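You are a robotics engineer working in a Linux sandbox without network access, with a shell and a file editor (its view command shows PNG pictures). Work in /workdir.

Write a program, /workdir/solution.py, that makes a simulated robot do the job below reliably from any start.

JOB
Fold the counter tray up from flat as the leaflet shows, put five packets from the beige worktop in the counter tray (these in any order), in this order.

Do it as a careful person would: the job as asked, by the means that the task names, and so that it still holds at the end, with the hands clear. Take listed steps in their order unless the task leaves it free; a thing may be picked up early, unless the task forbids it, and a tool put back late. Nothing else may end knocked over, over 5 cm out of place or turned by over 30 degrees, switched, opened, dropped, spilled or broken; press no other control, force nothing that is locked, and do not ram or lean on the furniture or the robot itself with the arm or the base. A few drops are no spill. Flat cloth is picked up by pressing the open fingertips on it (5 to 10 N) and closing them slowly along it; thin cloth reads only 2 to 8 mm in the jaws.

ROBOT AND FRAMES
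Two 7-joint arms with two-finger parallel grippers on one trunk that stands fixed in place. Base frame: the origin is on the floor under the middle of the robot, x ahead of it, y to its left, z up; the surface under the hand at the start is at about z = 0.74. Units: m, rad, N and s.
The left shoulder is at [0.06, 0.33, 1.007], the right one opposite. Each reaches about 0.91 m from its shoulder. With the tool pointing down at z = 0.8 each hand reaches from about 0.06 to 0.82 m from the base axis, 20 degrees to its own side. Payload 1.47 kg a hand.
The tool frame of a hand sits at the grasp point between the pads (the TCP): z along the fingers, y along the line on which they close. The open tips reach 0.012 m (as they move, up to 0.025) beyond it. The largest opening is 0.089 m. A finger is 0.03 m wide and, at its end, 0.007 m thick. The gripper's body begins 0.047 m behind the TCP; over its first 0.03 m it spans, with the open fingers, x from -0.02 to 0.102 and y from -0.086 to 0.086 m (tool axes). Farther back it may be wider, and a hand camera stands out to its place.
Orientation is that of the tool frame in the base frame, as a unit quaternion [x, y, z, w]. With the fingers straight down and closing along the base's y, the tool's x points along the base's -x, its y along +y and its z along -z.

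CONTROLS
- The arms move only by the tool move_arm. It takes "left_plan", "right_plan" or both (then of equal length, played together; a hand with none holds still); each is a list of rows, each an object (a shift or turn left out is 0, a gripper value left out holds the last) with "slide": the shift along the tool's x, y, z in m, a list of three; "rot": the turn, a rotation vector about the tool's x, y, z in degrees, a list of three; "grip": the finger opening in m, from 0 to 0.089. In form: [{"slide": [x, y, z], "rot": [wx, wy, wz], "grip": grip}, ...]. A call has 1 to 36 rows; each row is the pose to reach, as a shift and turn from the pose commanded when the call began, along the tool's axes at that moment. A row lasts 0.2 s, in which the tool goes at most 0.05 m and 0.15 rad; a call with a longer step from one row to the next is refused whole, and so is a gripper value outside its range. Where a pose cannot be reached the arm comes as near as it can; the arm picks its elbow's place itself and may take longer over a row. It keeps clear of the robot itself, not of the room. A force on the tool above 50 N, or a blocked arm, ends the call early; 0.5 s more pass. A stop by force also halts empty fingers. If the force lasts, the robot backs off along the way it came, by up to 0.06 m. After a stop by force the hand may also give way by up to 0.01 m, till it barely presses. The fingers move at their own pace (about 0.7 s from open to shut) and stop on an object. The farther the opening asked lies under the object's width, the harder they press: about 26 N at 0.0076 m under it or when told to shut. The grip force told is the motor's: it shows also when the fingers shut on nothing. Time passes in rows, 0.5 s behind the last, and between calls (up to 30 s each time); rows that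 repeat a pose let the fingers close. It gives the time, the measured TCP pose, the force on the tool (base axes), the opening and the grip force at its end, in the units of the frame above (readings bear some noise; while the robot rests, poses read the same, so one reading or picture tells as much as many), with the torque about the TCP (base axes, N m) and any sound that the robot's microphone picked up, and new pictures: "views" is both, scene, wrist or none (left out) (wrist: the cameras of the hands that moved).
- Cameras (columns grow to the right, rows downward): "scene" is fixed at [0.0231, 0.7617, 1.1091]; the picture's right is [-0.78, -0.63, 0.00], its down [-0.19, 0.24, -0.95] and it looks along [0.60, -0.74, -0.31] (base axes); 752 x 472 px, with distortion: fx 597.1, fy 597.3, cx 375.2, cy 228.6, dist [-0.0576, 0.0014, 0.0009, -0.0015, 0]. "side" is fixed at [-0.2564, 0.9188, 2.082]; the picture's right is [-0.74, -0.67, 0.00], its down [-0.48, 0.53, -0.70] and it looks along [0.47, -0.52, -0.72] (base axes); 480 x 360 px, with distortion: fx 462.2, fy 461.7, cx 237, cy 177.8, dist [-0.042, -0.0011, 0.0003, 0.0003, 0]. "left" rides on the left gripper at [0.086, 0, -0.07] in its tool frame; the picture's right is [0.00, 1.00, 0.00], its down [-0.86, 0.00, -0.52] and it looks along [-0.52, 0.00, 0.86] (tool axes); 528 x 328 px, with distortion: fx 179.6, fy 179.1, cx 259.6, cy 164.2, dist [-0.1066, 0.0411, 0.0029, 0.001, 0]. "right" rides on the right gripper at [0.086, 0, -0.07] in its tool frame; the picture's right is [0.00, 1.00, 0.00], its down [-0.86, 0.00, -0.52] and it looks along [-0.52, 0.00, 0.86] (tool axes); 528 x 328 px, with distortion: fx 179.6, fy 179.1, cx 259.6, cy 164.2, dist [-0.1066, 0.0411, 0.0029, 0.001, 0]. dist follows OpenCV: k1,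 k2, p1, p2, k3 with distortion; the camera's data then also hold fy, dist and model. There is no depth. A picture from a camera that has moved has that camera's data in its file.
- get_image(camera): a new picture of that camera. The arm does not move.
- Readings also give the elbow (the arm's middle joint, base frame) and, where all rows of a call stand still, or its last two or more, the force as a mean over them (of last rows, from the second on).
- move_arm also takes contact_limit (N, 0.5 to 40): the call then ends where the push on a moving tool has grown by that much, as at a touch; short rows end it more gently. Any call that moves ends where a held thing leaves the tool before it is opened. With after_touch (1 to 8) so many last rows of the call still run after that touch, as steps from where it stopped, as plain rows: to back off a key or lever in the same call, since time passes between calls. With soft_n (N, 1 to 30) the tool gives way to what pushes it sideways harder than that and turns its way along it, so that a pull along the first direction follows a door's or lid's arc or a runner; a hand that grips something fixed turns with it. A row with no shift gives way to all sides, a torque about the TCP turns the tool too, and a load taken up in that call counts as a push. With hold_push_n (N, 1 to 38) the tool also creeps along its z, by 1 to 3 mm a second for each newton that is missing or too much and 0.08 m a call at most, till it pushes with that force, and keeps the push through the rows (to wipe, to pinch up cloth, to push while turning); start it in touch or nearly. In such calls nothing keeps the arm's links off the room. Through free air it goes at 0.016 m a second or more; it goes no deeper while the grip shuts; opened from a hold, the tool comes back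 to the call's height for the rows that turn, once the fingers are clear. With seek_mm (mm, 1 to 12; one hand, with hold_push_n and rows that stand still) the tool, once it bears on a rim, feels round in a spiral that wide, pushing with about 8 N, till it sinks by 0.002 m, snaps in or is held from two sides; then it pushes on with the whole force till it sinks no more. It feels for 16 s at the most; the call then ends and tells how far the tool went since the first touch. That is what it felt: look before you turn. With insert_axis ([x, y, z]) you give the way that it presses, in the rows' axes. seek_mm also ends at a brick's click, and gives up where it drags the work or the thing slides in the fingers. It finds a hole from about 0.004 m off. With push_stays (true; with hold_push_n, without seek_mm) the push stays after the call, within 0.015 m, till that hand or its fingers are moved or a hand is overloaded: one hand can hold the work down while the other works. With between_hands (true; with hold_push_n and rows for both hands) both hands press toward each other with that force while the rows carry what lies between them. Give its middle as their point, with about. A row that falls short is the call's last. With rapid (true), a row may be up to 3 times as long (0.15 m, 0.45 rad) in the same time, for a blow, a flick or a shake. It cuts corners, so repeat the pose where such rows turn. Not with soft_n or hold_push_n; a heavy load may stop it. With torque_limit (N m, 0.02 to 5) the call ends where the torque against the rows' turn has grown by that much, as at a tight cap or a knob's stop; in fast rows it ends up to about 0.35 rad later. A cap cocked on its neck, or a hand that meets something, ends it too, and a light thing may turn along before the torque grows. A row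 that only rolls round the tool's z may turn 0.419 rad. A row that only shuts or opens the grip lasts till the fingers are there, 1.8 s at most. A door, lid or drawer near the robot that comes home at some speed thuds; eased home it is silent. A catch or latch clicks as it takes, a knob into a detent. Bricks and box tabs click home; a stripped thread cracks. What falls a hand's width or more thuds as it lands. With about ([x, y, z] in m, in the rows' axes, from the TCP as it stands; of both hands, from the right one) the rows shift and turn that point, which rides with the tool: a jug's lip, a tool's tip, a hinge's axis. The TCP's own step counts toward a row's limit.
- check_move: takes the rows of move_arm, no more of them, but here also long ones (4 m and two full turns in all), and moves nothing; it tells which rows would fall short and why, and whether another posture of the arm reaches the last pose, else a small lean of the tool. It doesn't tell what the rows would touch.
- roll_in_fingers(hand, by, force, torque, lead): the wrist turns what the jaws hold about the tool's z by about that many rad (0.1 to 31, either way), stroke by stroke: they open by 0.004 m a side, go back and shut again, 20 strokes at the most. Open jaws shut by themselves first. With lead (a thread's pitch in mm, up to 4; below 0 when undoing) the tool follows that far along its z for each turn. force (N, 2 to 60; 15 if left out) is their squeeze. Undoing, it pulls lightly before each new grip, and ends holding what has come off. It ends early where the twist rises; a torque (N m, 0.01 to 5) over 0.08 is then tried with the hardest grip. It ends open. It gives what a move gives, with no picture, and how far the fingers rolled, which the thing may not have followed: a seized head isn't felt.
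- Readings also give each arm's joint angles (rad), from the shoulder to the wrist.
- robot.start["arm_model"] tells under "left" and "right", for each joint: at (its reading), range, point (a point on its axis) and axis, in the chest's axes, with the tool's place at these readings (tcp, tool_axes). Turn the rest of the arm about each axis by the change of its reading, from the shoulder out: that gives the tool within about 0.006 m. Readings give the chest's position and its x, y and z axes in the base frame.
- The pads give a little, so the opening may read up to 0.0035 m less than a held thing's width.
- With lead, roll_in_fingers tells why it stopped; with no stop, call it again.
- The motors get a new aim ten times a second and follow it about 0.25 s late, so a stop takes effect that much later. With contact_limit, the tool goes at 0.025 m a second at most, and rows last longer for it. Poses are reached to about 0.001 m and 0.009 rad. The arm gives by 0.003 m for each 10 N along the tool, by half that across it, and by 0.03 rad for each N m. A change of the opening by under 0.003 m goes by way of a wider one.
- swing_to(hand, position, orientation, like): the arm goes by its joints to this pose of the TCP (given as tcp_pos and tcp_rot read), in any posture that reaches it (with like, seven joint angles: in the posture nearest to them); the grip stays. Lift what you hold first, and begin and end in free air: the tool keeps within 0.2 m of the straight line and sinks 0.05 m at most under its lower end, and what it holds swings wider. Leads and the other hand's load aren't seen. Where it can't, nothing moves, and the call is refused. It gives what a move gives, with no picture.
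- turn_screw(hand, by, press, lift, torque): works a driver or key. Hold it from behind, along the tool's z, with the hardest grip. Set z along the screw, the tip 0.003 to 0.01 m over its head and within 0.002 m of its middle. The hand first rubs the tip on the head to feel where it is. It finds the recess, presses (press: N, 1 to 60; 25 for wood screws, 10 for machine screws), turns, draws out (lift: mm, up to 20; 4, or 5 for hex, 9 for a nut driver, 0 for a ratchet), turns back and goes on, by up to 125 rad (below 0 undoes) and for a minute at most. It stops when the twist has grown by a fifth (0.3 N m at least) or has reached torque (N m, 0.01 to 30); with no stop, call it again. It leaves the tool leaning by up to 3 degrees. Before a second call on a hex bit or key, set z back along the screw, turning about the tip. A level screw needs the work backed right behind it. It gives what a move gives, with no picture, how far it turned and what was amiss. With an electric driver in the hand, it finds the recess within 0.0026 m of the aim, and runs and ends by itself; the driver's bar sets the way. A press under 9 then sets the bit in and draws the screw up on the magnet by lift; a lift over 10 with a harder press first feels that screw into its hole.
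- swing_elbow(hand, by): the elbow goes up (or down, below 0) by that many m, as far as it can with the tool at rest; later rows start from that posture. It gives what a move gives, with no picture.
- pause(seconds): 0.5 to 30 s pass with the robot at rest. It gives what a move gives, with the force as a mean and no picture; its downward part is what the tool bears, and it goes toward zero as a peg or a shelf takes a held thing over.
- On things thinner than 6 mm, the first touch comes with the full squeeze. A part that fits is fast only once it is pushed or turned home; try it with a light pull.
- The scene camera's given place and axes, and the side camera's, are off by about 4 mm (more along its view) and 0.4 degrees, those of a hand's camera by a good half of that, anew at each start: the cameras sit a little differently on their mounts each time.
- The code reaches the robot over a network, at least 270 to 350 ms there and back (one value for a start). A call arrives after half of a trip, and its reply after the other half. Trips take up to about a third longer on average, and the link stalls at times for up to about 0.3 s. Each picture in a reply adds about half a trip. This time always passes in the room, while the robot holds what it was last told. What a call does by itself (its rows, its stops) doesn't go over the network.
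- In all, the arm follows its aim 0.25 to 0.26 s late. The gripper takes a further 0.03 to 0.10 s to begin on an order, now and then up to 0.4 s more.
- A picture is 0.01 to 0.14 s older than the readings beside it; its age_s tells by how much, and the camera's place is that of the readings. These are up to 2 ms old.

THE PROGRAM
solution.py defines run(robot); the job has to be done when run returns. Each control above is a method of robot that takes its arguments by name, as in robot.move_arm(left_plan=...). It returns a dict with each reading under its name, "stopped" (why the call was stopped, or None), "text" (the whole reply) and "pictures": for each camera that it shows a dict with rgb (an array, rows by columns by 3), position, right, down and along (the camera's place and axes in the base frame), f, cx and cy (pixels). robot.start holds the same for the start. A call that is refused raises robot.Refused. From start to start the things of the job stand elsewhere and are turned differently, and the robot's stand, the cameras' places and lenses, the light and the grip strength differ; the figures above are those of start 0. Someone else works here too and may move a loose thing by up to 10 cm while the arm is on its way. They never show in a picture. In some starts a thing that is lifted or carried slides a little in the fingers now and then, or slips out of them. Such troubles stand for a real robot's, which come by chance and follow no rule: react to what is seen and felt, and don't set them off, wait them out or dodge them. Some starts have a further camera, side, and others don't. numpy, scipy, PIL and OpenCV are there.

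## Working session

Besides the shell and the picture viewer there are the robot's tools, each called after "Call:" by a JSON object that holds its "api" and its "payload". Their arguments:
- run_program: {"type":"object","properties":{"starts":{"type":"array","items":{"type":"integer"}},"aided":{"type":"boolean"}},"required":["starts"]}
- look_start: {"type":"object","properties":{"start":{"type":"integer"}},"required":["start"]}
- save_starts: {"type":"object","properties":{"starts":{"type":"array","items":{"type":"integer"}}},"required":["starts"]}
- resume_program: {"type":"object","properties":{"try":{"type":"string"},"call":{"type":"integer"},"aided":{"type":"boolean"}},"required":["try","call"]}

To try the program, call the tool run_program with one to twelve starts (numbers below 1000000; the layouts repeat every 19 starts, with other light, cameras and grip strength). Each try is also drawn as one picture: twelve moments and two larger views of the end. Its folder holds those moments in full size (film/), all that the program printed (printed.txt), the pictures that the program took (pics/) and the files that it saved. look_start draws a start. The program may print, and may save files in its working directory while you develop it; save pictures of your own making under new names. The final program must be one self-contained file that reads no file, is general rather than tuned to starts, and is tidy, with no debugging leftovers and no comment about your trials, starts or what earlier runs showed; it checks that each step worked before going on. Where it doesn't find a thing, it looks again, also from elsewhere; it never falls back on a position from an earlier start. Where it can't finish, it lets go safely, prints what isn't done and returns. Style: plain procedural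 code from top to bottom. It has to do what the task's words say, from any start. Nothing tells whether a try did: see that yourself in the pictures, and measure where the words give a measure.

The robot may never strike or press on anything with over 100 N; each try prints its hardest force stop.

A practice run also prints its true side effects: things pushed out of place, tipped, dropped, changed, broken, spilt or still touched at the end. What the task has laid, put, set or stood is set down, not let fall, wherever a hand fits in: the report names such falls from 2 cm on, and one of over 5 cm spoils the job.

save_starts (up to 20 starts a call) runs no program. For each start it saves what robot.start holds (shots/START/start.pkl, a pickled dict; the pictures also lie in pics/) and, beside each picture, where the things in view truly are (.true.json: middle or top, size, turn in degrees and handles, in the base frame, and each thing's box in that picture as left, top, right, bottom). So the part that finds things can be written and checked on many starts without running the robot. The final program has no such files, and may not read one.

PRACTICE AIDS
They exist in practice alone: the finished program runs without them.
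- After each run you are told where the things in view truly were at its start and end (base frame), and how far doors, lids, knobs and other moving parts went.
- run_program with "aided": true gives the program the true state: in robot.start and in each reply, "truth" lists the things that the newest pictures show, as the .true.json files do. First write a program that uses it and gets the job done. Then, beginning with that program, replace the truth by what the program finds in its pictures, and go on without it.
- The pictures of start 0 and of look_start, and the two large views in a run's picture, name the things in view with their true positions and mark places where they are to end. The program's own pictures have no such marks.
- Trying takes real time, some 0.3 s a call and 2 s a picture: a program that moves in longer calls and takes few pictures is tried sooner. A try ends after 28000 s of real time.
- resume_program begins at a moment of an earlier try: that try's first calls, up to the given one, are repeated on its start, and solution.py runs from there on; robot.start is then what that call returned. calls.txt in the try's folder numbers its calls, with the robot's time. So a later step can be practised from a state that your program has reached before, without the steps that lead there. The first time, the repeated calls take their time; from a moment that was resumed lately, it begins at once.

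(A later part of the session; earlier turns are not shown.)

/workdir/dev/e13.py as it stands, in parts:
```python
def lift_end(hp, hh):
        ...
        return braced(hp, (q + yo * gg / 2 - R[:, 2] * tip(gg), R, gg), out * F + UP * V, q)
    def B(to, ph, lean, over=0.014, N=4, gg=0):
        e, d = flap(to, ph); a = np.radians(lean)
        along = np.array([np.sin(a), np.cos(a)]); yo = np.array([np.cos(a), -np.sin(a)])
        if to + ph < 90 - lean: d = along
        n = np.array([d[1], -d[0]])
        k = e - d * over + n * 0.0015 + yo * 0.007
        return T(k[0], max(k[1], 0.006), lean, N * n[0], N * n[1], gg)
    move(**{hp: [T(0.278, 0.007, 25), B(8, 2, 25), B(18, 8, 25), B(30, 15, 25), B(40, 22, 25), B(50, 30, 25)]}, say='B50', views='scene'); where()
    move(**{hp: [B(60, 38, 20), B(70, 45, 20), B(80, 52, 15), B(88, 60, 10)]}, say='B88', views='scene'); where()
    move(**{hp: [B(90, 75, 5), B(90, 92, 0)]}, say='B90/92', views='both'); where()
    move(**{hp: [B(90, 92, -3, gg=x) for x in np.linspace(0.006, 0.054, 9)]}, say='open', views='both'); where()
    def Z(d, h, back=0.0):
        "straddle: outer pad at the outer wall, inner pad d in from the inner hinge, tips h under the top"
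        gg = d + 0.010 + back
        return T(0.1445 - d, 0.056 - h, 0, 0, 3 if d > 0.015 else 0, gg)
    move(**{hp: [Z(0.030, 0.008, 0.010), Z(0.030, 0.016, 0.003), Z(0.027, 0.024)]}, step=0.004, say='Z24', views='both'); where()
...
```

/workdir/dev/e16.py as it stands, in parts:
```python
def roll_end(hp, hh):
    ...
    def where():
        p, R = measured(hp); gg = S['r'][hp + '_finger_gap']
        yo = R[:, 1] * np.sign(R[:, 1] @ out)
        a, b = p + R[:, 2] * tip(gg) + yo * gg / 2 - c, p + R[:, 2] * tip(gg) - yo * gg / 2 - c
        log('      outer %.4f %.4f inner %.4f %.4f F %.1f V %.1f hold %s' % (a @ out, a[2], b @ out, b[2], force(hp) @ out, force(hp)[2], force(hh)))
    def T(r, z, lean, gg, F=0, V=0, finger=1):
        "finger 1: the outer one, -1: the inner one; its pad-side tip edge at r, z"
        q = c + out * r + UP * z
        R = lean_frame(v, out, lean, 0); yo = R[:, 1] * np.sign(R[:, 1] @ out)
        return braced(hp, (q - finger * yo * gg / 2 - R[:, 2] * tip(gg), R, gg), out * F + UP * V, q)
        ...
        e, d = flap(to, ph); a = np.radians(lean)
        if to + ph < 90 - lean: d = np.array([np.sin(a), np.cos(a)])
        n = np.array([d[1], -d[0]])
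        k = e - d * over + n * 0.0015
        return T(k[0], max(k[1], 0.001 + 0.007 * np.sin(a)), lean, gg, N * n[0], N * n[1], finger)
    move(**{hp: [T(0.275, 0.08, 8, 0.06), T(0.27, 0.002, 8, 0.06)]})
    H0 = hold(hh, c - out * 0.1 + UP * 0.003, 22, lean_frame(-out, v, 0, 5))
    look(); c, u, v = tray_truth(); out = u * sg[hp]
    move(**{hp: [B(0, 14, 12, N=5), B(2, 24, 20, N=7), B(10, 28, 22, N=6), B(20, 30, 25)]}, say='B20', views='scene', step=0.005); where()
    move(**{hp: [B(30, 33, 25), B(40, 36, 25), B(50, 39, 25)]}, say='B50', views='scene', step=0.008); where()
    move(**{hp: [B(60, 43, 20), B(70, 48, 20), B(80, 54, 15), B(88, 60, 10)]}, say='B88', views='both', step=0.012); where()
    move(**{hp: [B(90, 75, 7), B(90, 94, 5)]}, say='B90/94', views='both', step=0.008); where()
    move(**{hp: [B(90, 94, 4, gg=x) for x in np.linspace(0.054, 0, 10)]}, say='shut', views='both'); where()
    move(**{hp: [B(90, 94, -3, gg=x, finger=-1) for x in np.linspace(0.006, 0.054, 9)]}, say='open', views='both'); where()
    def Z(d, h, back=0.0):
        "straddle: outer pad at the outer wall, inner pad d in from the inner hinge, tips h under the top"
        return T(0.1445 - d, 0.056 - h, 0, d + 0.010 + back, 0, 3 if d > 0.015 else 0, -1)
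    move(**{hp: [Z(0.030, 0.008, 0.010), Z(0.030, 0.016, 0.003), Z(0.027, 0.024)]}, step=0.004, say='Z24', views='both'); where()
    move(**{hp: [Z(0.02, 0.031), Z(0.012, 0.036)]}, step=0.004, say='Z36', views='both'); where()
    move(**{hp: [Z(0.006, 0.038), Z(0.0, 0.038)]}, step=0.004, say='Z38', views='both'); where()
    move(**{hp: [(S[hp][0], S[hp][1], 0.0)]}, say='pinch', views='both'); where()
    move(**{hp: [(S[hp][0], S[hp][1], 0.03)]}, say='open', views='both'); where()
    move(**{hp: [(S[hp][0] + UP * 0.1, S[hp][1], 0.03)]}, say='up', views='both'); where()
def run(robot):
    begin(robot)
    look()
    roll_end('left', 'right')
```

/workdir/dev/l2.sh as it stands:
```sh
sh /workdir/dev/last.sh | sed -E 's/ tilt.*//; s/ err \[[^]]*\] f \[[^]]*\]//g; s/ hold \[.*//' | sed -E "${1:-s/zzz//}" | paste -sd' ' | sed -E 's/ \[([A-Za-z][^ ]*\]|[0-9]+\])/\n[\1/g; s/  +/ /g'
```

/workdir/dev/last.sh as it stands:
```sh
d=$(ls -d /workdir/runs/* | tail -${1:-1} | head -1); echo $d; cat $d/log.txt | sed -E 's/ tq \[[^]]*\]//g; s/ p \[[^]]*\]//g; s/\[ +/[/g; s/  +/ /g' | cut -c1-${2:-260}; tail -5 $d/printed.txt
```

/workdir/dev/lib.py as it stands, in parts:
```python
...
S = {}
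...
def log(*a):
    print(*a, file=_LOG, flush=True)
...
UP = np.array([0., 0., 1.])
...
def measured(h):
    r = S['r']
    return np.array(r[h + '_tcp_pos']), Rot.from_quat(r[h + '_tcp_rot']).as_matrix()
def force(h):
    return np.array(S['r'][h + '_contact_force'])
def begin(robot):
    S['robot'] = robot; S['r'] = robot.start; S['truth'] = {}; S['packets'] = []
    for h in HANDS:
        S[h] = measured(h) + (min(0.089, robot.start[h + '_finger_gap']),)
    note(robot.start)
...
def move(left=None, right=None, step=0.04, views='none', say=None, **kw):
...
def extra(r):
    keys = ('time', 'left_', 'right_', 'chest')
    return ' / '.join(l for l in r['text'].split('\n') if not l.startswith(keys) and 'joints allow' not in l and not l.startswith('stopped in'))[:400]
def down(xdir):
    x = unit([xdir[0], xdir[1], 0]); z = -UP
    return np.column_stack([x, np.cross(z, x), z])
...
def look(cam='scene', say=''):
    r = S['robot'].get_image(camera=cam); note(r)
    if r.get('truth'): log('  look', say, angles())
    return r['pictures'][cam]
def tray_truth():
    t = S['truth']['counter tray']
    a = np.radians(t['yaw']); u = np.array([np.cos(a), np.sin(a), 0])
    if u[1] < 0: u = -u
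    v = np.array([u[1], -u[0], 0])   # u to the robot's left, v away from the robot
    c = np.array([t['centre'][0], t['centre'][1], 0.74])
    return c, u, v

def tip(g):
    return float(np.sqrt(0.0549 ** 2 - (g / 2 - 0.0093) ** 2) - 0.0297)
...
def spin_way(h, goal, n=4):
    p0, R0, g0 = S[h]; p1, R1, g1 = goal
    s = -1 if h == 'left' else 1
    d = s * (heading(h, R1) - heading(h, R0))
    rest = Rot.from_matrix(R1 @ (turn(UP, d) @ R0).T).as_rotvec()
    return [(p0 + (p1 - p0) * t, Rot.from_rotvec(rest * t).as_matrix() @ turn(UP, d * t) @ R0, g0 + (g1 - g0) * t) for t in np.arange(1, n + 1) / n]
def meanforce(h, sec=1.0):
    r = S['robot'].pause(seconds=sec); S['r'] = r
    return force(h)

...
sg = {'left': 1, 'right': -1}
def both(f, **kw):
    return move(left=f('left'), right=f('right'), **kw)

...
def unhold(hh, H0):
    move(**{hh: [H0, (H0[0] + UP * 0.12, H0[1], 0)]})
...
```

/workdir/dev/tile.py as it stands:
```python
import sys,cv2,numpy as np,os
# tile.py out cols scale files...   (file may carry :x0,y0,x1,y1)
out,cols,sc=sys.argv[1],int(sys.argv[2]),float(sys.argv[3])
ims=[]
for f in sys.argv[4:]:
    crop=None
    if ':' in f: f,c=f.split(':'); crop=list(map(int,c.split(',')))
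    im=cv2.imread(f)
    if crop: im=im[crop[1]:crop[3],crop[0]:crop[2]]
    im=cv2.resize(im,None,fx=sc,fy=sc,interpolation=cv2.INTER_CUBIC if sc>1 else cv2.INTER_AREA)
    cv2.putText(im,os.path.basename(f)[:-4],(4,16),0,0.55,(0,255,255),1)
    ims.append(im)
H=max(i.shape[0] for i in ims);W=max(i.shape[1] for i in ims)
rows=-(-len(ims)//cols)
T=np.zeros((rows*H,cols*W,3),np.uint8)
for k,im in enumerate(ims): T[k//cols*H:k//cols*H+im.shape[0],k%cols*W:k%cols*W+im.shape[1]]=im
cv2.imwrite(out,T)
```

Call:
{"api": "resume_program", "payload": {"try": "031_start10", "call": 103, "aided": true}}

```text
start 10: the program ran to its end; ended at 318 s after 7 calls; force stops 0; side effects: counter tray is still touched; picture: runs/032_start10/film.png
truly, at the start (base frame, m): counter tray middle [0.509, -0.016, 0.741], turned 104.0 degrees; packet middle [0.417, 0.362, 0.76], turned -96.0 degrees; counter tray inside top [0.505, -0.016, 0.743], turned 104.0 degrees; packet middle [0.512, 0.327, 0.76], turned -85.0 degrees; packet middle [0.624, -0.371, 0.76], turned -84.0 degrees; packet middle [0.706, 0.231, 0.76], turned -80.0 degrees; packet middle [0.433, -0.336, 0.76], turned -100.0 degrees; counter tray right inner wall middle [0.453, 0.217, 0.741], turned to 0.0 degrees (shut 90.0, open 0.0); counter tray right wall top middle [0.46, 0.188, 0.741], turned to 0.0 degrees (shut 90.0, open 0.0); counter tray right outer wall middle [0.467, 0.159, 0.741], turned to 0.0 degrees (shut 90.0, open 0.0); counter tray right front ear middle [0.565, 0.187, 0.741], turned to 0.0 degrees (shut 90.0, open 0.0); counter tray left back ear middle [0.453, -0.219, 0.741], turned to 0.0 degrees (shut 90.0, open 0.0); counter tray left outer wall middle [0.551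, -0.191, 0.741], turned to 0.0 degrees (shut 90.0, open 0.0); counter tray right back ear middle [0.367, 0.14, 0.741], turned to 0.0 degrees (shut 90.0, open 0.0); counter tray back wall middle [0.409, -0.04, 0.741], turned to 0.0 degrees (shut 90.0, open 0.0); counter tray left wall top middle [0.558, -0.22, 0.741], turned to 0.0 degrees (shut 90.0, open 0.0)
truly, at the end (base frame, m): counter tray middle [0.493, -0.017, 0.741], turned 107.0 degrees; packet middle [0.417, 0.362, 0.76], turned -96.0 degrees; counter tray inside top [0.49, -0.018, 0.743], turned 107.0 degrees; packet middle [0.512, 0.327, 0.76], turned -85.0 degrees; packet middle [0.624, -0.371, 0.76], turned -84.0 degrees; packet middle [0.706, 0.231, 0.76], turned -80.0 degrees; packet middle [0.433, -0.336, 0.76], turned -100.0 degrees; counter tray left front ear middle [0.579, -0.149, 0.769], turned to 88.1 degrees (shut 90.0, open 0.0); counter tray left back ear middle [0.493, -0.176, 0.771], turned to 85.6 degrees (shut 90.0, open 0.0); counter tray right inner wall middle [0.447, 0.138, 0.802], turned to 45.3 degrees (shut 90.0, open 0.0); counter tray left outer wall middle [0.545, -0.189, 0.742], turned to 0.5 degrees (shut 90.0, open 0.0); counter tray right wall top middle [0.44, 0.161, 0.786], turned to 54.1 degrees (shut 90.0, open 0.0); counter tray left wall top middle [0.553, -0.218, 0.742], turned to 3.3 degrees (shut 90.0, open 0.0); counter tray right back ear middle [0.406, 0.117, 0.771], turned to 84.3 degrees (shut 90.0, open 0.0); counter tray right front ear middle [0.492, 0.142, 0.769], turned to 84.5 degrees (shut 90.0, open 0.0); counter tray right outer wall middle [0.445, 0.146, 0.762], turned to 51.0 degrees (shut 90.0, open 0.0)
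truly, parts that move: counter tray right inner wall turns from 90 (shut) to 0 (open) degrees: 0 at the start, 0 to 82.1 on the way, 45.3 at the end; counter tray right wall top turns from 90 (shut) to 0 (open) degrees: 0 at the start, 0 to 98.5 on the way, 54.1 at the end; counter tray right outer wall turns from 90 (shut) to 0 (open) degrees: 0 at the start, 0 to 93 on the way, 51 at the end; counter tray right front ear turns from 90 (shut) to 0 (open) degrees: 0 at the start, 0 to 108.3 on the way, 84.5 at the end; counter tray left back ear turns from 90 (shut) to 0 (open) degrees: 0 at the start, 0 to 85.7 on the way, 85.6 at the end; counter tray left outer wall turns from 90 (shut) to 0 (open) degrees: 0 at the start, 0 to 0.6 on the way, 0.5 at the end; counter tray right back ear turns from 90 (shut) to 0 (open) degrees: 0 at the start, 0 to 106.5 on the way, 84.3 at the end; counter tray back wall turns from 90 (shut) to 0 (open) degrees: 0 at the start, 0 to 86.3 on the way, 86.3 at the end
```

```bash
cd /workdir; sh dev/l2.sh 's/(lbe|lfe|liw|low|lwt)=[-0-9.]+ //g; s/ tray \[.*//'
```

```text
/workdir/runs/032_start10 look rbe=89.5 rfe=89.5 riw=63.9 row=88.8 rwt=96.2
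[lift] t=308.8 l gap 0.0209/26 rbe=89.5 rfe=89.5 riw=65.8 row=88.8 rwt=94.9 outer 0.1589 0.0213 inner 0.1380 0.0217 F -5.9 V 3.7
[lift] t=310.5 l gap 0.0206/26 rbe=89.5 rfe=89.5 riw=67.4 row=88.8 rwt=93.7 outer 0.1592 0.0220 inner 0.1387 0.0224 F -6.9 V -0.1
[lift] t=312.2 l gap 0.0182/20 rbe=89.5 rfe=89.5 riw=80.1 row=88.7 rwt=85.1 outer 0.1596 0.0244 inner 0.1414 0.0246 F -5.9 V -0.5
[down] t=314.1 l gap 0.0176/18 rbe=89.5 rfe=89.5 riw=82.1 row=88.7 rwt=83.7 outer 0.1595 0.0223 inner 0.1419 0.0225 F -1.3 V 11.8
[open] t=316.0 l gap 0.0304/0 rbe=89.4 rfe=89.4 riw=72.1 row=87.9 rwt=81.4 outer 0.1652 0.0232 inner 0.1348 0.0236 F -1.5 V 2.2
[up] t=317.9 l gap 0.0304/0 rbe=84.3 rfe=84.5 riw=45.3 row=51.0 rwt=54.1 outer 0.1672 0.1174 inner 0.1368 0.1175 F -0.4 V 0.1
```

```bash
cd /workdir; python3 - <<'EOF'
s=open('dev/e16.py').read()
a=s.index("    move(**{hp: [Z(0.030, 0.008"); b=s.index("    move(**{hp: [(S[hp][0], S[hp][1], 0.03)]}")
s=s[:a]+"""    move(**{hp: [Z(0.034, 0.008, 0.008), Z(0.034, 0.016, 0.003), Z(0.032, 0.03), Z(0.03, 0.048)]}, step=0.004, say='Z48', views='both'); where()
    move(**{hp: [Z(0.024, 0.050), Z(0.018, 0.050)]}, step=0.004, say='Z18', views='both'); where()
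    move(**{hp: [Z(0.012, 0.050), Z(0.006, 0.050), Z(0.0, 0.050)]}, step=0.004, say='Z0', views='both'); where()
    move(**{hp: [(S[hp][0], S[hp][1], 0.0)]}, say='pinch', views='both'); where()
"""+s[b:]
s=s.replace("return T(0.1445 - d, 0.056 - h, 0, d + 0.010 + back, 0, 3 if d > 0.015 else 0, -1)","return T(0.1445 - d, 0.056 - h, 0, d + 0.010 + back, 0, 2 if h < 0.04 else 0, -1)")
open('dev/e16.py','w').write(s)
s=open('dev/lib.py').read()
s=s.replace("""if not l.startswith(keys) and 'joints allow' not in l and not l.startswith('stopped in'))[:400]""","""if not l.startswith(keys) and 'joints allow' not in l and not l.startswith(('stopped in', 'stops so far')))[:400]""")
open('dev/lib.py','w').write(s)
EOF
cat dev/lib.py dev/e16.py > solution.py
```

```text
(no output)
```

Call:
{"api": "resume_program", "payload": {"try": "028_start10", "call": 89, "aided": true}}

```text
start 10: the program ran to its end; ended at 313 s after 17 calls; force stops 0; side effects: counter tray is still touched; picture: runs/033_start10/film.png
truly, at the start (base frame, m): counter tray middle [0.509, -0.016, 0.741], turned 104.0 degrees; packet middle [0.417, 0.362, 0.76], turned -96.0 degrees; counter tray inside top [0.505, -0.016, 0.743], turned 104.0 degrees; packet middle [0.512, 0.327, 0.76], turned -85.0 degrees; packet middle [0.624, -0.371, 0.76], turned -84.0 degrees; packet middle [0.706, 0.231, 0.76], turned -80.0 degrees; packet middle [0.433, -0.336, 0.76], turned -100.0 degrees; counter tray right inner wall middle [0.453, 0.217, 0.741], turned to 0.0 degrees (shut 90.0, open 0.0); counter tray right wall top middle [0.46, 0.188, 0.741], turned to 0.0 degrees (shut 90.0, open 0.0); counter tray right outer wall middle [0.467, 0.159, 0.741], turned to 0.0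 degrees (shut 90.0, open 0.0); counter tray right front ear middle [0.565, 0.187, 0.741], turned to 0.0 degrees (shut 90.0, open 0.0); counter tray left back ear middle [0.453, -0.219, 0.741], turned to 0.0 degrees (shut 90.0, open 0.0); counter tray left outer wall middle [0.551, -0.191, 0.741], turned to 0.0 degrees (shut 90.0, open 0.0); counter tray right back ear middle [0.367, 0.14, 0.741], turned to 0.0 degrees (shut 90.0, open 0.0); counter tray back wall middle [0.409, -0.04, 0.741], turned to 0.0 degrees (shut 90.0, open 0.0); counter tray left wall top middle [0.558, -0.22, 0.741], turned to 0.0 degrees (shut 90.0, open 0.0)
truly, at the end (base frame, m): counter tray middle [0.494, -0.02, 0.741], turned 106.0 degrees; packet middle [0.417, 0.362, 0.76], turned -96.0 degrees; counter tray inside top [0.491, -0.021, 0.743], turned 106.0 degrees; packet middle [0.512, 0.327, 0.76], turned -85.0 degrees; packet middle [0.624, -0.371, 0.76], turned -84.0 degrees; packet middle [0.706, 0.231, 0.76], turned -80.0 degrees; packet middle [0.433, -0.336, 0.76], turned -100.0 degrees; counter tray left front ear middle [0.578, -0.154, 0.769], turned to 88.0 degrees (shut 90.0, open 0.0); counter tray left back ear middle [0.493, -0.179, 0.77], turned to 85.6 degrees (shut 90.0, open 0.0); counter tray right wall top middle [0.453, 0.124, 0.795], turned to 76.3 degrees (shut 90.0, open 0.0); counter tray left outer wall middle [0.544, -0.193, 0.742], turned to 0.1 degrees (shut 90.0, open 0.0); counter tray right inner wall middle [0.454, 0.12, 0.77], turned to 102.7 degrees (shut 90.0, open 0.0); counter tray right outer wall middle [0.452, 0.127, 0.768], turned to 89.6 degrees (shut 90.0, open 0.0); counter tray right back ear middle [0.41, 0.112, 0.77], turned to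 89.6 degrees (shut 90.0, open 0.0); counter tray left wall top middle [0.552, -0.222, 0.742], turned to 3.3 degrees (shut 90.0, open 0.0); counter tray right front ear middle [0.495, 0.136, 0.769], turned to 89.6 degrees (shut 90.0, open 0.0)
truly, parts that move: counter tray right inner wall turns from 90 (shut) to 0 (open) degrees: 0 at the start, 0 to 109.9 on the way, 102.7 at the end; counter tray right wall top turns from 90 (shut) to 0 (open) degrees: 0 at the start, 0 to 97.8 on the way, 76.3 at the end; counter tray right outer wall turns from 90 (shut) to 0 (open) degrees: 0 at the start, 0 to 93 on the way, 89.6 at the end; counter tray right front ear turns from 90 (shut) to 0 (open) degrees: 0 at the start, 0 to 108.3 on the way, 89.6 at the end; counter tray left back ear turns from 90 (shut) to 0 (open) degrees: 0 at the start, 0 to 85.7 on the way, 85.6 at the end; counter tray left outer wall turns from 90 (shut) to 0 (open) degrees: 0 at the start, 0 to 0.1 on the way, 0.1 at the end; counter tray right back ear turns from 90 (shut) to 0 (open) degrees: 0 at the start, 0 to 106.5 on the way, 89.6 at the end; counter tray back wall turns from 90 (shut) to 0 (open) degrees: 0 at the start, 0 to 0 on the way, 0 at the end
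```

```bash
cd /workdir; sh dev/l2.sh 's/(lbe|lfe|liw|low|lwt)=[-0-9.]+ //g; s/ tray \[.*//' | tail -6; tail -3 runs/033_start10/calls.txt; P=runs/033_start10/pics;  python3 dev/tile.py tmp/a.png 2 1.4 $(ls $P/*_left.png | tail -1) $(ls $P/*_scene.png | tail -1):120,100,648,428
```

```text
[Z48] t=304.5 l gap 0.0404/3 rbe=89.7 rfe=89.6 riw=45.7 row=89.1 rwt=96.4 outer 0.1548 0.0095 inner 0.1144 0.0097 F 1.1 V 0.1
[Z18] t=306.0 l gap 0.0294/3 rbe=89.6 rfe=89.6 riw=58.8 row=89.2 rwt=97.8 outer 0.1548 0.0074 inner 0.1254 0.0075 F 1.9 V 0.7
[Z0] t=307.8 l gap 0.0142/14 rbe=89.6 rfe=89.6 riw=103.7 row=89.4 rwt=70.8 outer 0.1551 0.0089 inner 0.1409 0.0090 F -2.6 V 0.2
[pinch] t=309.3 l gap 0.0092/28 rbe=89.7 rfe=89.7 riw=109.9 row=90.0 rwt=70.1 outer 0.1547 0.0088 inner 0.1455 0.0088 F 3.0 V 4.7
[open] t=311.3 l gap 0.0303/0 rbe=89.6 rfe=89.6 riw=103.9 row=89.6 rwt=75.1 outer 0.1649 0.0089 inner 0.1346 0.0089 F -0.3 V 0.3
[up] t=313.0 l gap 0.0303/0 rbe=89.6 rfe=89.6 riw=102.8 row=89.6 rwt=76.2 outer 0.1642 0.1068 inner 0.1339 0.1070 F -0.9 V 0.8
104 309.3 s move_arm
105 311.3 s move_arm
106 313.0 s move_arm
```

View /workdir/tmp/a.png

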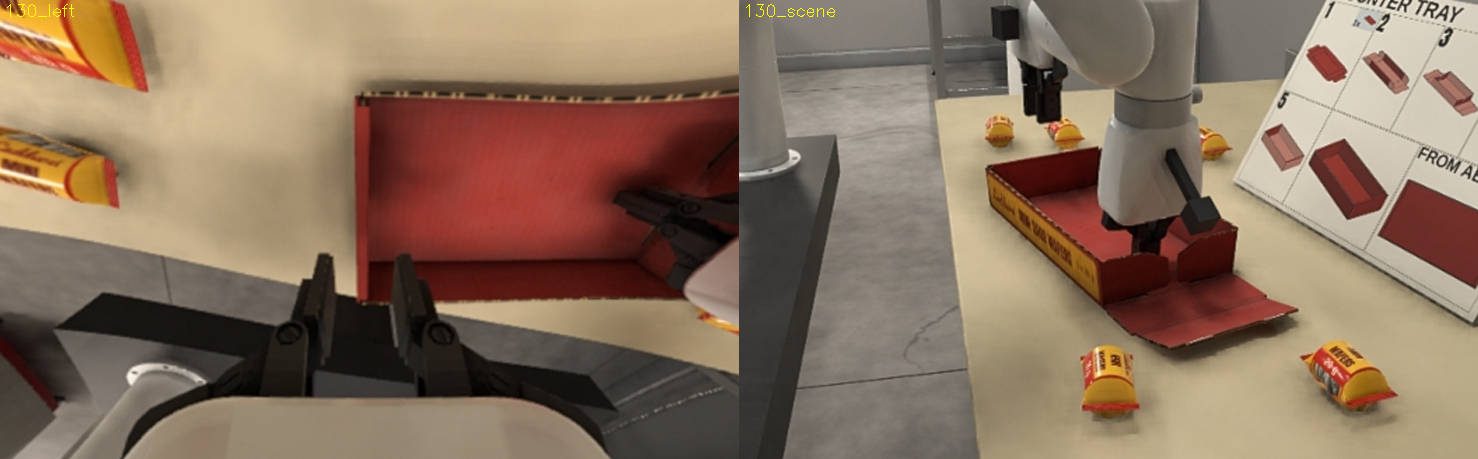

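```bash
cd /workdir; python3 - <<'EOF'
s=open('dev/e16.py').read()
a=s.index("def run(robot)")
s=s[:a]+"""    seat(hp)
    unhold(hh, H0)
def seat(hp):
    c, u, v = tray_truth(); out = u * sg[hp]
    R = down(v)
    def Q(z): return (c + out * 0.147 + UP * (z + tip(0)), R, 0)
    move(**{hp: [Q(0.085), Q(0.085), Q(0.085), Q(0.064)]})
    for z in (0.054, 0.050, 0.046):
        r = move(**{hp: [Q(z)]}, step=0.003, say='seat', views='both'); log('   z', measured(hp)[0][2] - 0.74 - tip(0), force(hp), [k for k in r if 'sound' in k or 'hear' in k])
    meanforce(hp, 10)
    move(**{hp: [Q(0.12)]}, say='seated', views='both')
def run(robot):
    begin(robot)
    look()
    seat('left')
    move(right=(S['right'][0] + UP * 0.12, S['right'][1], 0))
    c, u, v = tray_truth()
    move(right=spin_way('right', (c - u * 0.24 + UP * 0.14, down(v), 0.06), 4))
    roll_end('right', 'left')
    both(lambda h: spin_way(h, (c + u * 0.15 * sg[h] + UP * 0.17, down(u * sg[h]), 0.06)), views='both', say='end')
"""
s=s.replace("views='both'); where()","views='scene'); where()").replace("views='both', step","views='scene', step")
open('dev/e18.py','w').write(s)
EOF
cat dev/lib.py dev/e18.py > solution.py
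```

```text
(no output)
```

Call:
{"api": "resume_program", "payload": {"try": "033_start10", "call": 106, "aided": true}}

```text
start 10: the program ran to its end; ended at 409 s after 33 calls; force stops 0; side effects: none; picture: runs/034_start10/film.png
truly, at the start (base frame, m): counter tray middle [0.509, -0.016, 0.741], turned 104.0 degrees; packet middle [0.417, 0.362, 0.76], turned -96.0 degrees; counter tray inside top [0.505, -0.016, 0.743], turned 104.0 degrees; packet middle [0.512, 0.327, 0.76], turned -85.0 degrees; packet middle [0.624, -0.371, 0.76], turned -84.0 degrees; packet middle [0.706, 0.231, 0.76], turned -80.0 degrees; packet middle [0.433, -0.336, 0.76], turned -100.0 degrees; counter tray right inner wall middle [0.453, 0.217, 0.741], turned to 0.0 degrees (shut 90.0, open 0.0); counter tray right wall top middle [0.46, 0.188, 0.741], turned to 0.0 degrees (shut 90.0, open 0.0); counter tray right outer wall middle [0.467, 0.159, 0.741], turned to 0.0 degrees (shut 90.0, open 0.0); counter tray right front ear middle [0.565, 0.187, 0.741], turned to 0.0 degrees (shut 90.0, open 0.0); counter tray left back ear middle [0.453, -0.219, 0.741], turned to 0.0 degrees (shut 90.0, open 0.0); counter tray left outer wall middle [0.551, -0.191, 0.741], turned to 0.0 degrees (shut 90.0, open 0.0); counter tray right back ear middle [0.367, 0.14, 0.741], turned to 0.0 degrees (shut 90.0, open 0.0); counter tray back wall middle [0.409, -0.04, 0.741], turned to 0.0 degrees (shut 90.0, open 0.0); counter tray left wall top middle [0.558, -0.22, 0.741], turned to 0.0 degrees (shut 90.0, open 0.0)
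truly, at the end (base frame, m): counter tray middle [0.485, -0.022, 0.741], turned 104.0 degrees; packet middle [0.417, 0.362, 0.76], turned -96.0 degrees; counter tray inside top [0.482, -0.023, 0.743], turned 104.0 degrees; packet middle [0.512, 0.327, 0.76], turned -85.0 degrees; packet middle [0.624, -0.371, 0.76], turned -84.0 degrees; packet middle [0.706, 0.231, 0.76], turned -80.0 degrees; packet middle [0.433, -0.336, 0.76], turned -100.0 degrees; counter tray right wall top middle [0.449, 0.124, 0.795], turned to 89.4 degrees (shut 90.0, open 0.0); counter tray left inner wall middle [0.527, -0.188, 0.798], turned to 47.9 degrees (shut 90.0, open 0.0); counter tray right inner wall middle [0.45, 0.12, 0.768], turned to 89.8 degrees (shut 90.0, open 0.0); counter tray left wall top middle [0.532, -0.209, 0.78], turned to 56.3 degrees (shut 90.0, open 0.0); counter tray right outer wall middle [0.448, 0.127, 0.768], turned to 89.4 degrees (shut 90.0, open 0.0); counter tray right front ear middle [0.491, 0.134, 0.769], turned to 89.6 degrees (shut 90.0, open 0.0); counter tray right back ear middle [0.407, 0.113, 0.768], turned to 89.6 degrees (shut 90.0, open 0.0); counter tray left front ear middle [0.565, -0.158, 0.769], turned to 88.3 degrees (shut 90.0, open 0.0); counter tray left back ear middle [0.481, -0.18, 0.768], turned to 85.8 degrees (shut 90.0, open 0.0)
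truly, parts that move: counter tray right inner wall turns from 90 (shut) to 0 (open) degrees: 0 at the start, 0 to 109.9 on the way, 89.8 at the end; counter tray right wall top turns from 90 (shut) to 0 (open) degrees: 0 at the start, 0 to 97.8 on the way, 89.4 at the end; counter tray right outer wall turns from 90 (shut) to 0 (open) degrees: 0 at the start, 0 to 93 on the way, 89.4 at the end; counter tray right front ear turns from 90 (shut) to 0 (open) degrees: 0 at the start, 0 to 108.3 on the way, 89.6 at the end; counter tray left back ear turns from 90 (shut) to 0 (open) degrees: 0 at the start, 0 to 92.8 on the way, 85.8 at the end; counter tray left outer wall turns from 90 (shut) to 0 (open) degrees: 0 at the start, -0.2 to 90.7 on the way, 41.1 at the end; counter tray right back ear turns from 90 (shut) to 0 (open) degrees: 0 at the start, 0 to 106.5 on the way, 89.6 at the end; counter tray back wall turns from 90 (shut) to 0 (open) degrees: 0 at the start, 0 to 86 on the way, 85.1 at the end
```

```bash
cd /workdir; sh dev/l2.sh 's/(rbe|rfe)=[-0-9.]+ //g; s/ tray \[.*//' | awk 'NR<=5{print;next}{gsub(/(riw|row|rwt)=[-0-9.]+ /,"");print}'
```

```text
/workdir/runs/034_start10 look lbe=85.6 lfe=88.0 lwt=3.3 riw=102.6 row=89.6 rwt=76.4
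[seat] t=317.2 l gap 0.0000/22 heard: click, click lbe=85.6 lfe=88.0 lwt=3.3 riw=98.0 row=89.5 rwt=81.2 z 0.05639343847554161 [-1.1 -0.6 4.5] ['heard']
[seat] t=318.8 l gap 0.0000/22 lbe=85.6 lfe=88.0 lwt=3.3 riw=97.5 row=90.5 rwt=81.6 z 0.05619343847554163 [-4.9 0.9 14.4] []
[seat] t=320.3 l gap 0.0000/22 lbe=85.6 lfe=88.0 lwt=3.3 riw=91.5 row=90.5 rwt=87.7 z 0.0554934384755416 [-9.5 3. 23.4] []
[seated] t=332.8 l gap 0.0000/21 lbe=85.5 lfe=88.0 lwt=3.3 riw=89.7 row=89.4 rwt=89.6
[hold] t=345.6 l gap 0.0000/22 look lbe=85.5 liw=10.4 rwt=89.6
[B20] t=350.2 r gap 0.0598/0 lbe=85.5 liw=19.7 low=18.1 lwt=10.4 outer 0.2345 0.0369 inner 0.1803 0.0623 F 1.2 V -0.8
[B50] t=353.0 r gap 0.0600/1 lbe=85.5 lfe=88.0 liw=19.1 low=55.6 lwt=10.2 outer 0.1888 0.0728 inner 0.1347 0.0987 F 1.9 V 0.3
[B88] t=355.7 r gap 0.0600/2 lbe=92.8 liw=24.6 low=90.7 lwt=48.1 outer 0.1196 0.0687 inner 0.0605 0.0793 F 2.7 V 2.2
[B90/94] t=357.4 r gap 0.0601/0 lbe=89.8 liw=23.1 low=90.2 lwt=88.0 outer 0.1092 0.0439 inner 0.0493 0.0494 F 0.1 V 1.5
[shut] t=360.4 r gap 0.0000/20 lbe=89.1 liw=23.6 low=86.2 lwt=89.8 outer 0.1094 0.0433 inner 0.1094 0.0433 F -1.9 V 2.6
[open] t=363.7 r gap 0.0554/1 lbe=88.9 lfe=89.0 liw=23.6 low=84.1 lwt=88.2 outer 0.1654 0.0479 inner 0.1100 0.0453 F -1.6 V 5.5
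[Z48] t=367.5 r gap 0.0548/15 lbe=91.6 lfe=90.7 liw=59.4 low=90.5 lwt=97.9 outer 0.1716 0.0066 inner 0.1169 0.0076 F 12.3 V 19.3
[Z18] t=368.9 r gap 0.0548/15 lbe=91.6 lfe=90.7 liw=59.6 low=90.5 lwt=97.7 outer 0.1717 0.0046 inner 0.1169 0.0057 F 5.4 V 16.5
[Z0] t=370.5 r gap 0.0538/14 lbe=90.3 lfe=90.3 liw=61.4 low=90.5 lwt=96.4 outer 0.1715 0.0044 inner 0.1177 0.0056 F -6.7 V 15.3
[pinch] t=376.5 r gap 0.0535/14 lbe=90.0 lfe=90.0 liw=66.2 low=90.4 lwt=93.0 outer 0.1720 0.0045 inner 0.1185 0.0054 F -5.0 V 17.0
[open] t=383.3 r gap 0.0481/11 lbe=90.0 lfe=90.0 liw=83.7 low=90.5 lwt=80.9 outer 0.1715 0.0057 inner 0.1234 0.0072 F 0.7 V 3.8
[up] t=384.8 r gap 0.0318/0 stopped in row 3 (right hand): the held thing left the tool lbe=86.2 lfe=88.5 liw=55.6 low=49.3 lwt=61.9 outer 0.1643 0.0431 inner 0.1325 0.0435 F -0.9 V 3.4
[seat] t=387.7 r gap 0.0000/22 lbe=85.4 lfe=88.4 liw=58.1 lwt=66.5 z 0.05679343847554168 [-3.1 0.6 8.5] []
[seat] t=389.2 r gap 0.0000/22 lbe=85.7 lfe=88.7 liw=58.4 lwt=66.5 z 0.05639343847554161 [-7.9 -0.8 15.4] []
[seat] t=390.9 r gap 0.0000/22 lbe=85.7 lfe=88.7 liw=58.5 lwt=66.5 z 0.05609343847554164 [-10.1 -2.7 20.7] []
[seated] t=403.3 r gap 0.0000/22 stopped in row 2 (right hand): the held thing left the tool lbe=85.9 lfe=88.3 liw=48.0 lwt=56.3 rwt=89.4
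[end] t=408.5 l gap 0.0603/0 | r gap 0.0601/0 lbe=85.8 lfe=88.3 liw=47.9 lwt=56.3 rwt=89.4
```

```bash
cd /workdir; python3 - <<'EOF'
import json,glob,pickle
zs=set();sz=set()
for s in range(19):
    for f in glob.glob(f'shots/{s}/pics/*.true.json'):
        for t in json.load(open(f))['things']:
            if t['name'] in('packet','counter tray'): sz.add((t['name'],tuple(t['size']),t['centre'][2]))
print(sz)
st=pickle.load(open('shots/0/start.pkl','rb'));print(st.keys()); print({k:(v if k!='rgb' else v.shape) for k,v in st['pictures']['left'].items()})
for s in range(19):
    st=pickle.load(open(f'shots/{s}/start.pkl','rb')); print(s,st['left_tcp_pos'],st['right_tcp_pos'],st['chest position'],list(st['pictures']))
print([ (k, st['arm_model']['left'][k]) for k in ('range',)])
EOF
```

```text
{('counter tray', (0.306, 0.153, 0.003), 0.741), ('packet', (0.076, 0.044, 0.04), 0.76)}
dict_keys(['stopped', 'text', 'time', 'left_tcp_pos', 'left_tcp_rot', 'left_contact_force', 'left_torque', 'left_finger_gap', 'left_gripper_force', 'left_joint angles', 'left_elbow', 'right_tcp_pos', 'right_tcp_rot', 'right_contact_force', 'right_torque', 'right_finger_gap', 'right_gripper_force', 'right_joint angles', 'right_elbow', 'chest position', 'chest axes', 'pictures', 'arm_model'])
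{'position': array([0.2788, 0.2854, 1.1508]), 'right': array([-2.e-04,  1.e+00, -1.e-03]), 'down': array([8.564e-01, 7.000e-04, 5.162e-01]), 'along': array([ 5.162e-01, -7.000e-04, -8.564e-01]), 'f': 179.6, 'cx': 259.6, 'cy': 164.2, 'fy': 179.1, 'dist': array([-0.1066,  0.0411,  0.0029,  0.001 ,  0.    ]), 'model': 'radial', 'age_s': 0.044, 'rgb': (328, 528, 3)}
0 [0.3641, 0.2856, 1.0803] [0.4438, -0.1311, 1.0516] [-0.0, -0.0, 1.007] ['scene', 'right', 'left', 'side']
1 [0.3002, 0.6503, 1.0425] [0.4576, -0.0691, 1.0362] [0.0001, 0.0001, 1.007] ['scene', 'right', 'left', 'side']
2 [0.4305, 0.1698, 1.0125] [0.4312, -0.1679, 1.0035] [0.0001, 0.0, 1.0071] ['scene', 'right', 'left', 'side']
3 [0.4869, 0.3647, 0.9776] [0.3855, -0.0688, 1.0812] [0.0001, -0.0001, 1.007] ['scene', 'right', 'left', 'side']
4 [0.4424, 0.2608, 1.028] [0.4476, -0.118, 1.0448] [-0.0, -0.0002, 1.0069] ['scene', 'right', 'left', 'side']
5 [0.4384, 0.1481, 1.0516] [0.4685, -0.2014, 0.9892] [-0.0, 0.0002, 1.0071] ['scene', 'right', 'left', 'side']
6 [0.4479, 0.4312, 1.0498] [0.4556, -0.0822, 0.9864] [0.0001, -0.0, 1.007] ['scene', 'right', 'left', 'side']
7 [0.3666, 0.2823, 1.0814] [0.3845, -0.0743, 1.0597] [-0.0, 0.0, 1.007] ['scene', 'right', 'left', 'side']
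8 [0.417, 0.2005, 1.0141] [0.4314, -0.1676, 1.0369] [0.0001, 0.0, 1.0072] ['scene', 'right', 'left', 'side']
9 [0.4738, 0.411, 1.0824] [0.4575, -0.0703, 0.9968] [-0.0001, -0.0, 1.007] ['scene', 'right', 'left', 'side']
10 [0.4876, 0.2177, 1.0038] [0.43, -0.1714, 1.0137] [0.0, 0.0, 1.007] ['scene', 'right', 'left', 'side']
11 [0.4585, 0.2053, 1.0218] [0.4145, -0.2064, 1.044] [-0.0001, 0.0001, 1.0068] ['scene', 'right', 'left', 'side']
12 [0.4698, 0.2544, 0.9901] [0.3804, -0.0937, 1.0772] [-0.0, -0.0, 1.0069] ['scene', 'right', 'left', 'side']
13 [0.425, 0.1831, 1.044] [0.4273, -0.1776, 1.0228] [0.0, -0.0, 1.007] ['scene', 'right', 'left', 'side']
14 [0.4418, 0.3001, 1.041] [0.4598, -0.0538, 1.0253] [0.0001, 0.0, 1.0071] ['scene', 'right', 'left', 'side']
15 [0.4742, 0.203, 0.9742] [0.422, -0.1902, 1.0507] [-0.0, 0.0, 1.0071] ['scene', 'right', 'left', 'side']
16 [0.392, 0.2464, 1.0822] [0.4304, -0.17, 1.0393] [0.0, 0.0, 1.007] ['scene', 'right', 'left', 'side']
17 [0.5333, 0.2056, 0.9839] [0.3873, -0.2536, 1.0826] [-0.0003, 0.0002, 1.007] ['scene', 'right', 'left', 'side']
18 [0.3066, 0.6456, 0.987] [0.4509, -0.104, 1.0199] [-0.0002, -0.0, 1.007] ['scene', 'right', 'left', 'side']
[('range', [[-3.05433, 3.05433], [-2.02458, 2.05949], [-3.05433, 3.05433], [-0.05236, 3.15905], [-3.05433, 3.05433], [-1.65806, 3.10669], [-3.05433, 3.05433]])]
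```

View /workdir/tmp/tops.png

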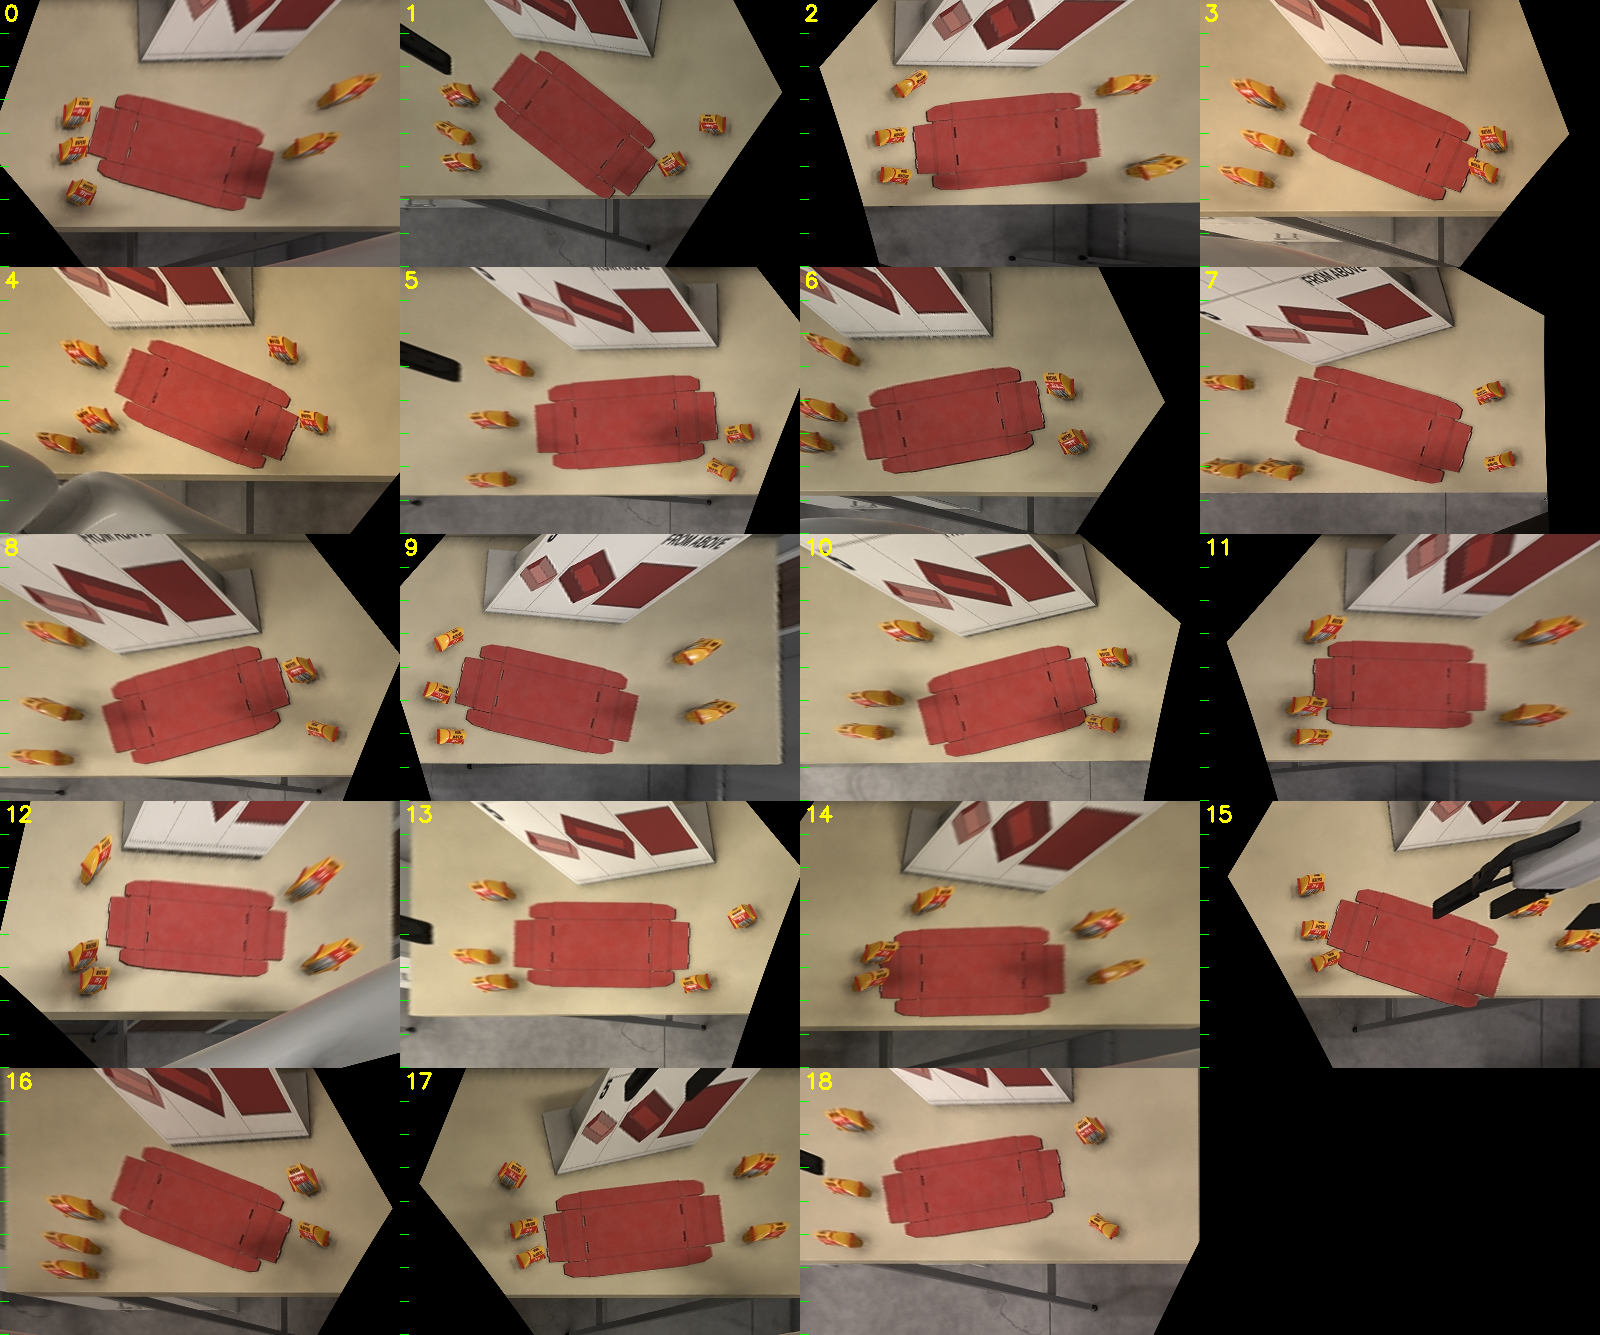

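```bash
cd /workdir; cat > tmp/col.py <<'EOF'
import sys,json,glob,pickle,numpy as np,cv2
sys.path.insert(0,'dev'); from topview import proj,top
np.set_printoptions(precision=2,suppress=True,linewidth=200)
acc=[]
for s in range(19):
    T=[t for f in glob.glob(f'shots/{s}/pics/*.true.json') for t in json.load(open(f))['things'] if t['name']=='counter tray'][0]
    a=np.radians(T['yaw']);u=np.array([np.cos(a),np.sin(a),0]);u*=np.sign(u[1]);v=np.array([u[1],-u[0],0]);c=np.array(T['centre'])
    line='%2d'%s
    for cam in ('scene','left','right'):
        im=top(f'shots/{s}/pics/000_{cam}.png',c,u,v,(-.29,.29),(-.16,.16),0.0005,0.743).astype('f')
        if cam!='scene' : acc.append(im)
        red=np.median(im[250:390,400:760].reshape(-1,3),0)[::-1]; tb=np.median(im[5:40,200:960].reshape(-1,3),0)[::-1]
        f=lambda p:np.array([np.log((p[0]+4)/(p[1]+4)),np.log((p[1]+4)/(p[2]+4))])
        line+=' | %s %3d %s red %s'%(cam[0],tb[1],f(tb),f(red)-f(tb))
    if s%2==0: print(line)
m=np.median(np.array(acc),0)
m=np.clip(m*1.2,0,255).astype('u1')
for x in np.arange(-.28,.29,.02): cv2.line(m,(int((.29-x)/.0005),0),(int((.29-x)/.0005),8),(0,0,0))
cv2.imwrite('tmp/a.png',m)
EOF
python3 tmp/col.py
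```

```text
 0 | s 159 [0.12 0.17] red [ 0.77 -0.09] | l 198 [0.08 0.17] red [ 0.77 -0.08] | r 180 [0.08 0.18] red [ 0.79 -0.09]
 2 | s 167 [0.12 0.18] red [ 0.75 -0.09] | l 205 [0.09 0.18] red [ 0.77 -0.09] | r 182 [0.09 0.18] red [ 0.77 -0.09]
 4 | s 182 [0.14 0.29] red [ 0.78 -0.08] | l 206 [0.17 0.28] red [ 0.77 -0.07] | r 179 [0.12 0.26] red [ 0.79 -0.08]
 6 | s 154 [0.08 0.22] red [ 0.77 -0.1 ] | l 147 [0.05 0.17] red [ 0.8 -0.1] | r 155 [0.12 0.24] red [ 0.8 -0.1]
 8 | s 165 [0.15 0.2 ] red [ 0.73 -0.08] | l 198 [0.08 0.21] red [ 0.79 -0.09] | r 177 [0.13 0.22] red [ 0.79 -0.08]
10 | s 191 [0.09 0.21] red [ 0.76 -0.08] | l 180 [0.11 0.24] red [ 0.79 -0.08] | r 203 [0.08 0.22] red [ 0.78 -0.09]
12 | s 197 [0.08 0.18] red [ 0.76 -0.1 ] | l 211 [0.04 0.19] red [ 0.77 -0.1 ] | r 239 [0.06 0.15] red [ 0.77 -0.04]
14 | s 164 [0.1  0.24] red [ 0.78 -0.09] | l 178 [0.07 0.2 ] red [ 0.79 -0.09] | r 168 [0.11 0.26] red [ 0.8  -0.08]
16 | s 149 [0.13 0.23] red [ 0.78 -0.08] | l 164 [0.07 0.18] red [ 0.81 -0.07] | r 168 [0.09 0.2 ] red [ 0.79 -0.09]
18 | s 182 [0.11 0.18] red [ 0.79 -0.11] | l 163 [0.07 0.13] red [ 0.77 -0.1 ] | r 148 [0.07 0.16] red [ 0.8  -0.09]
```

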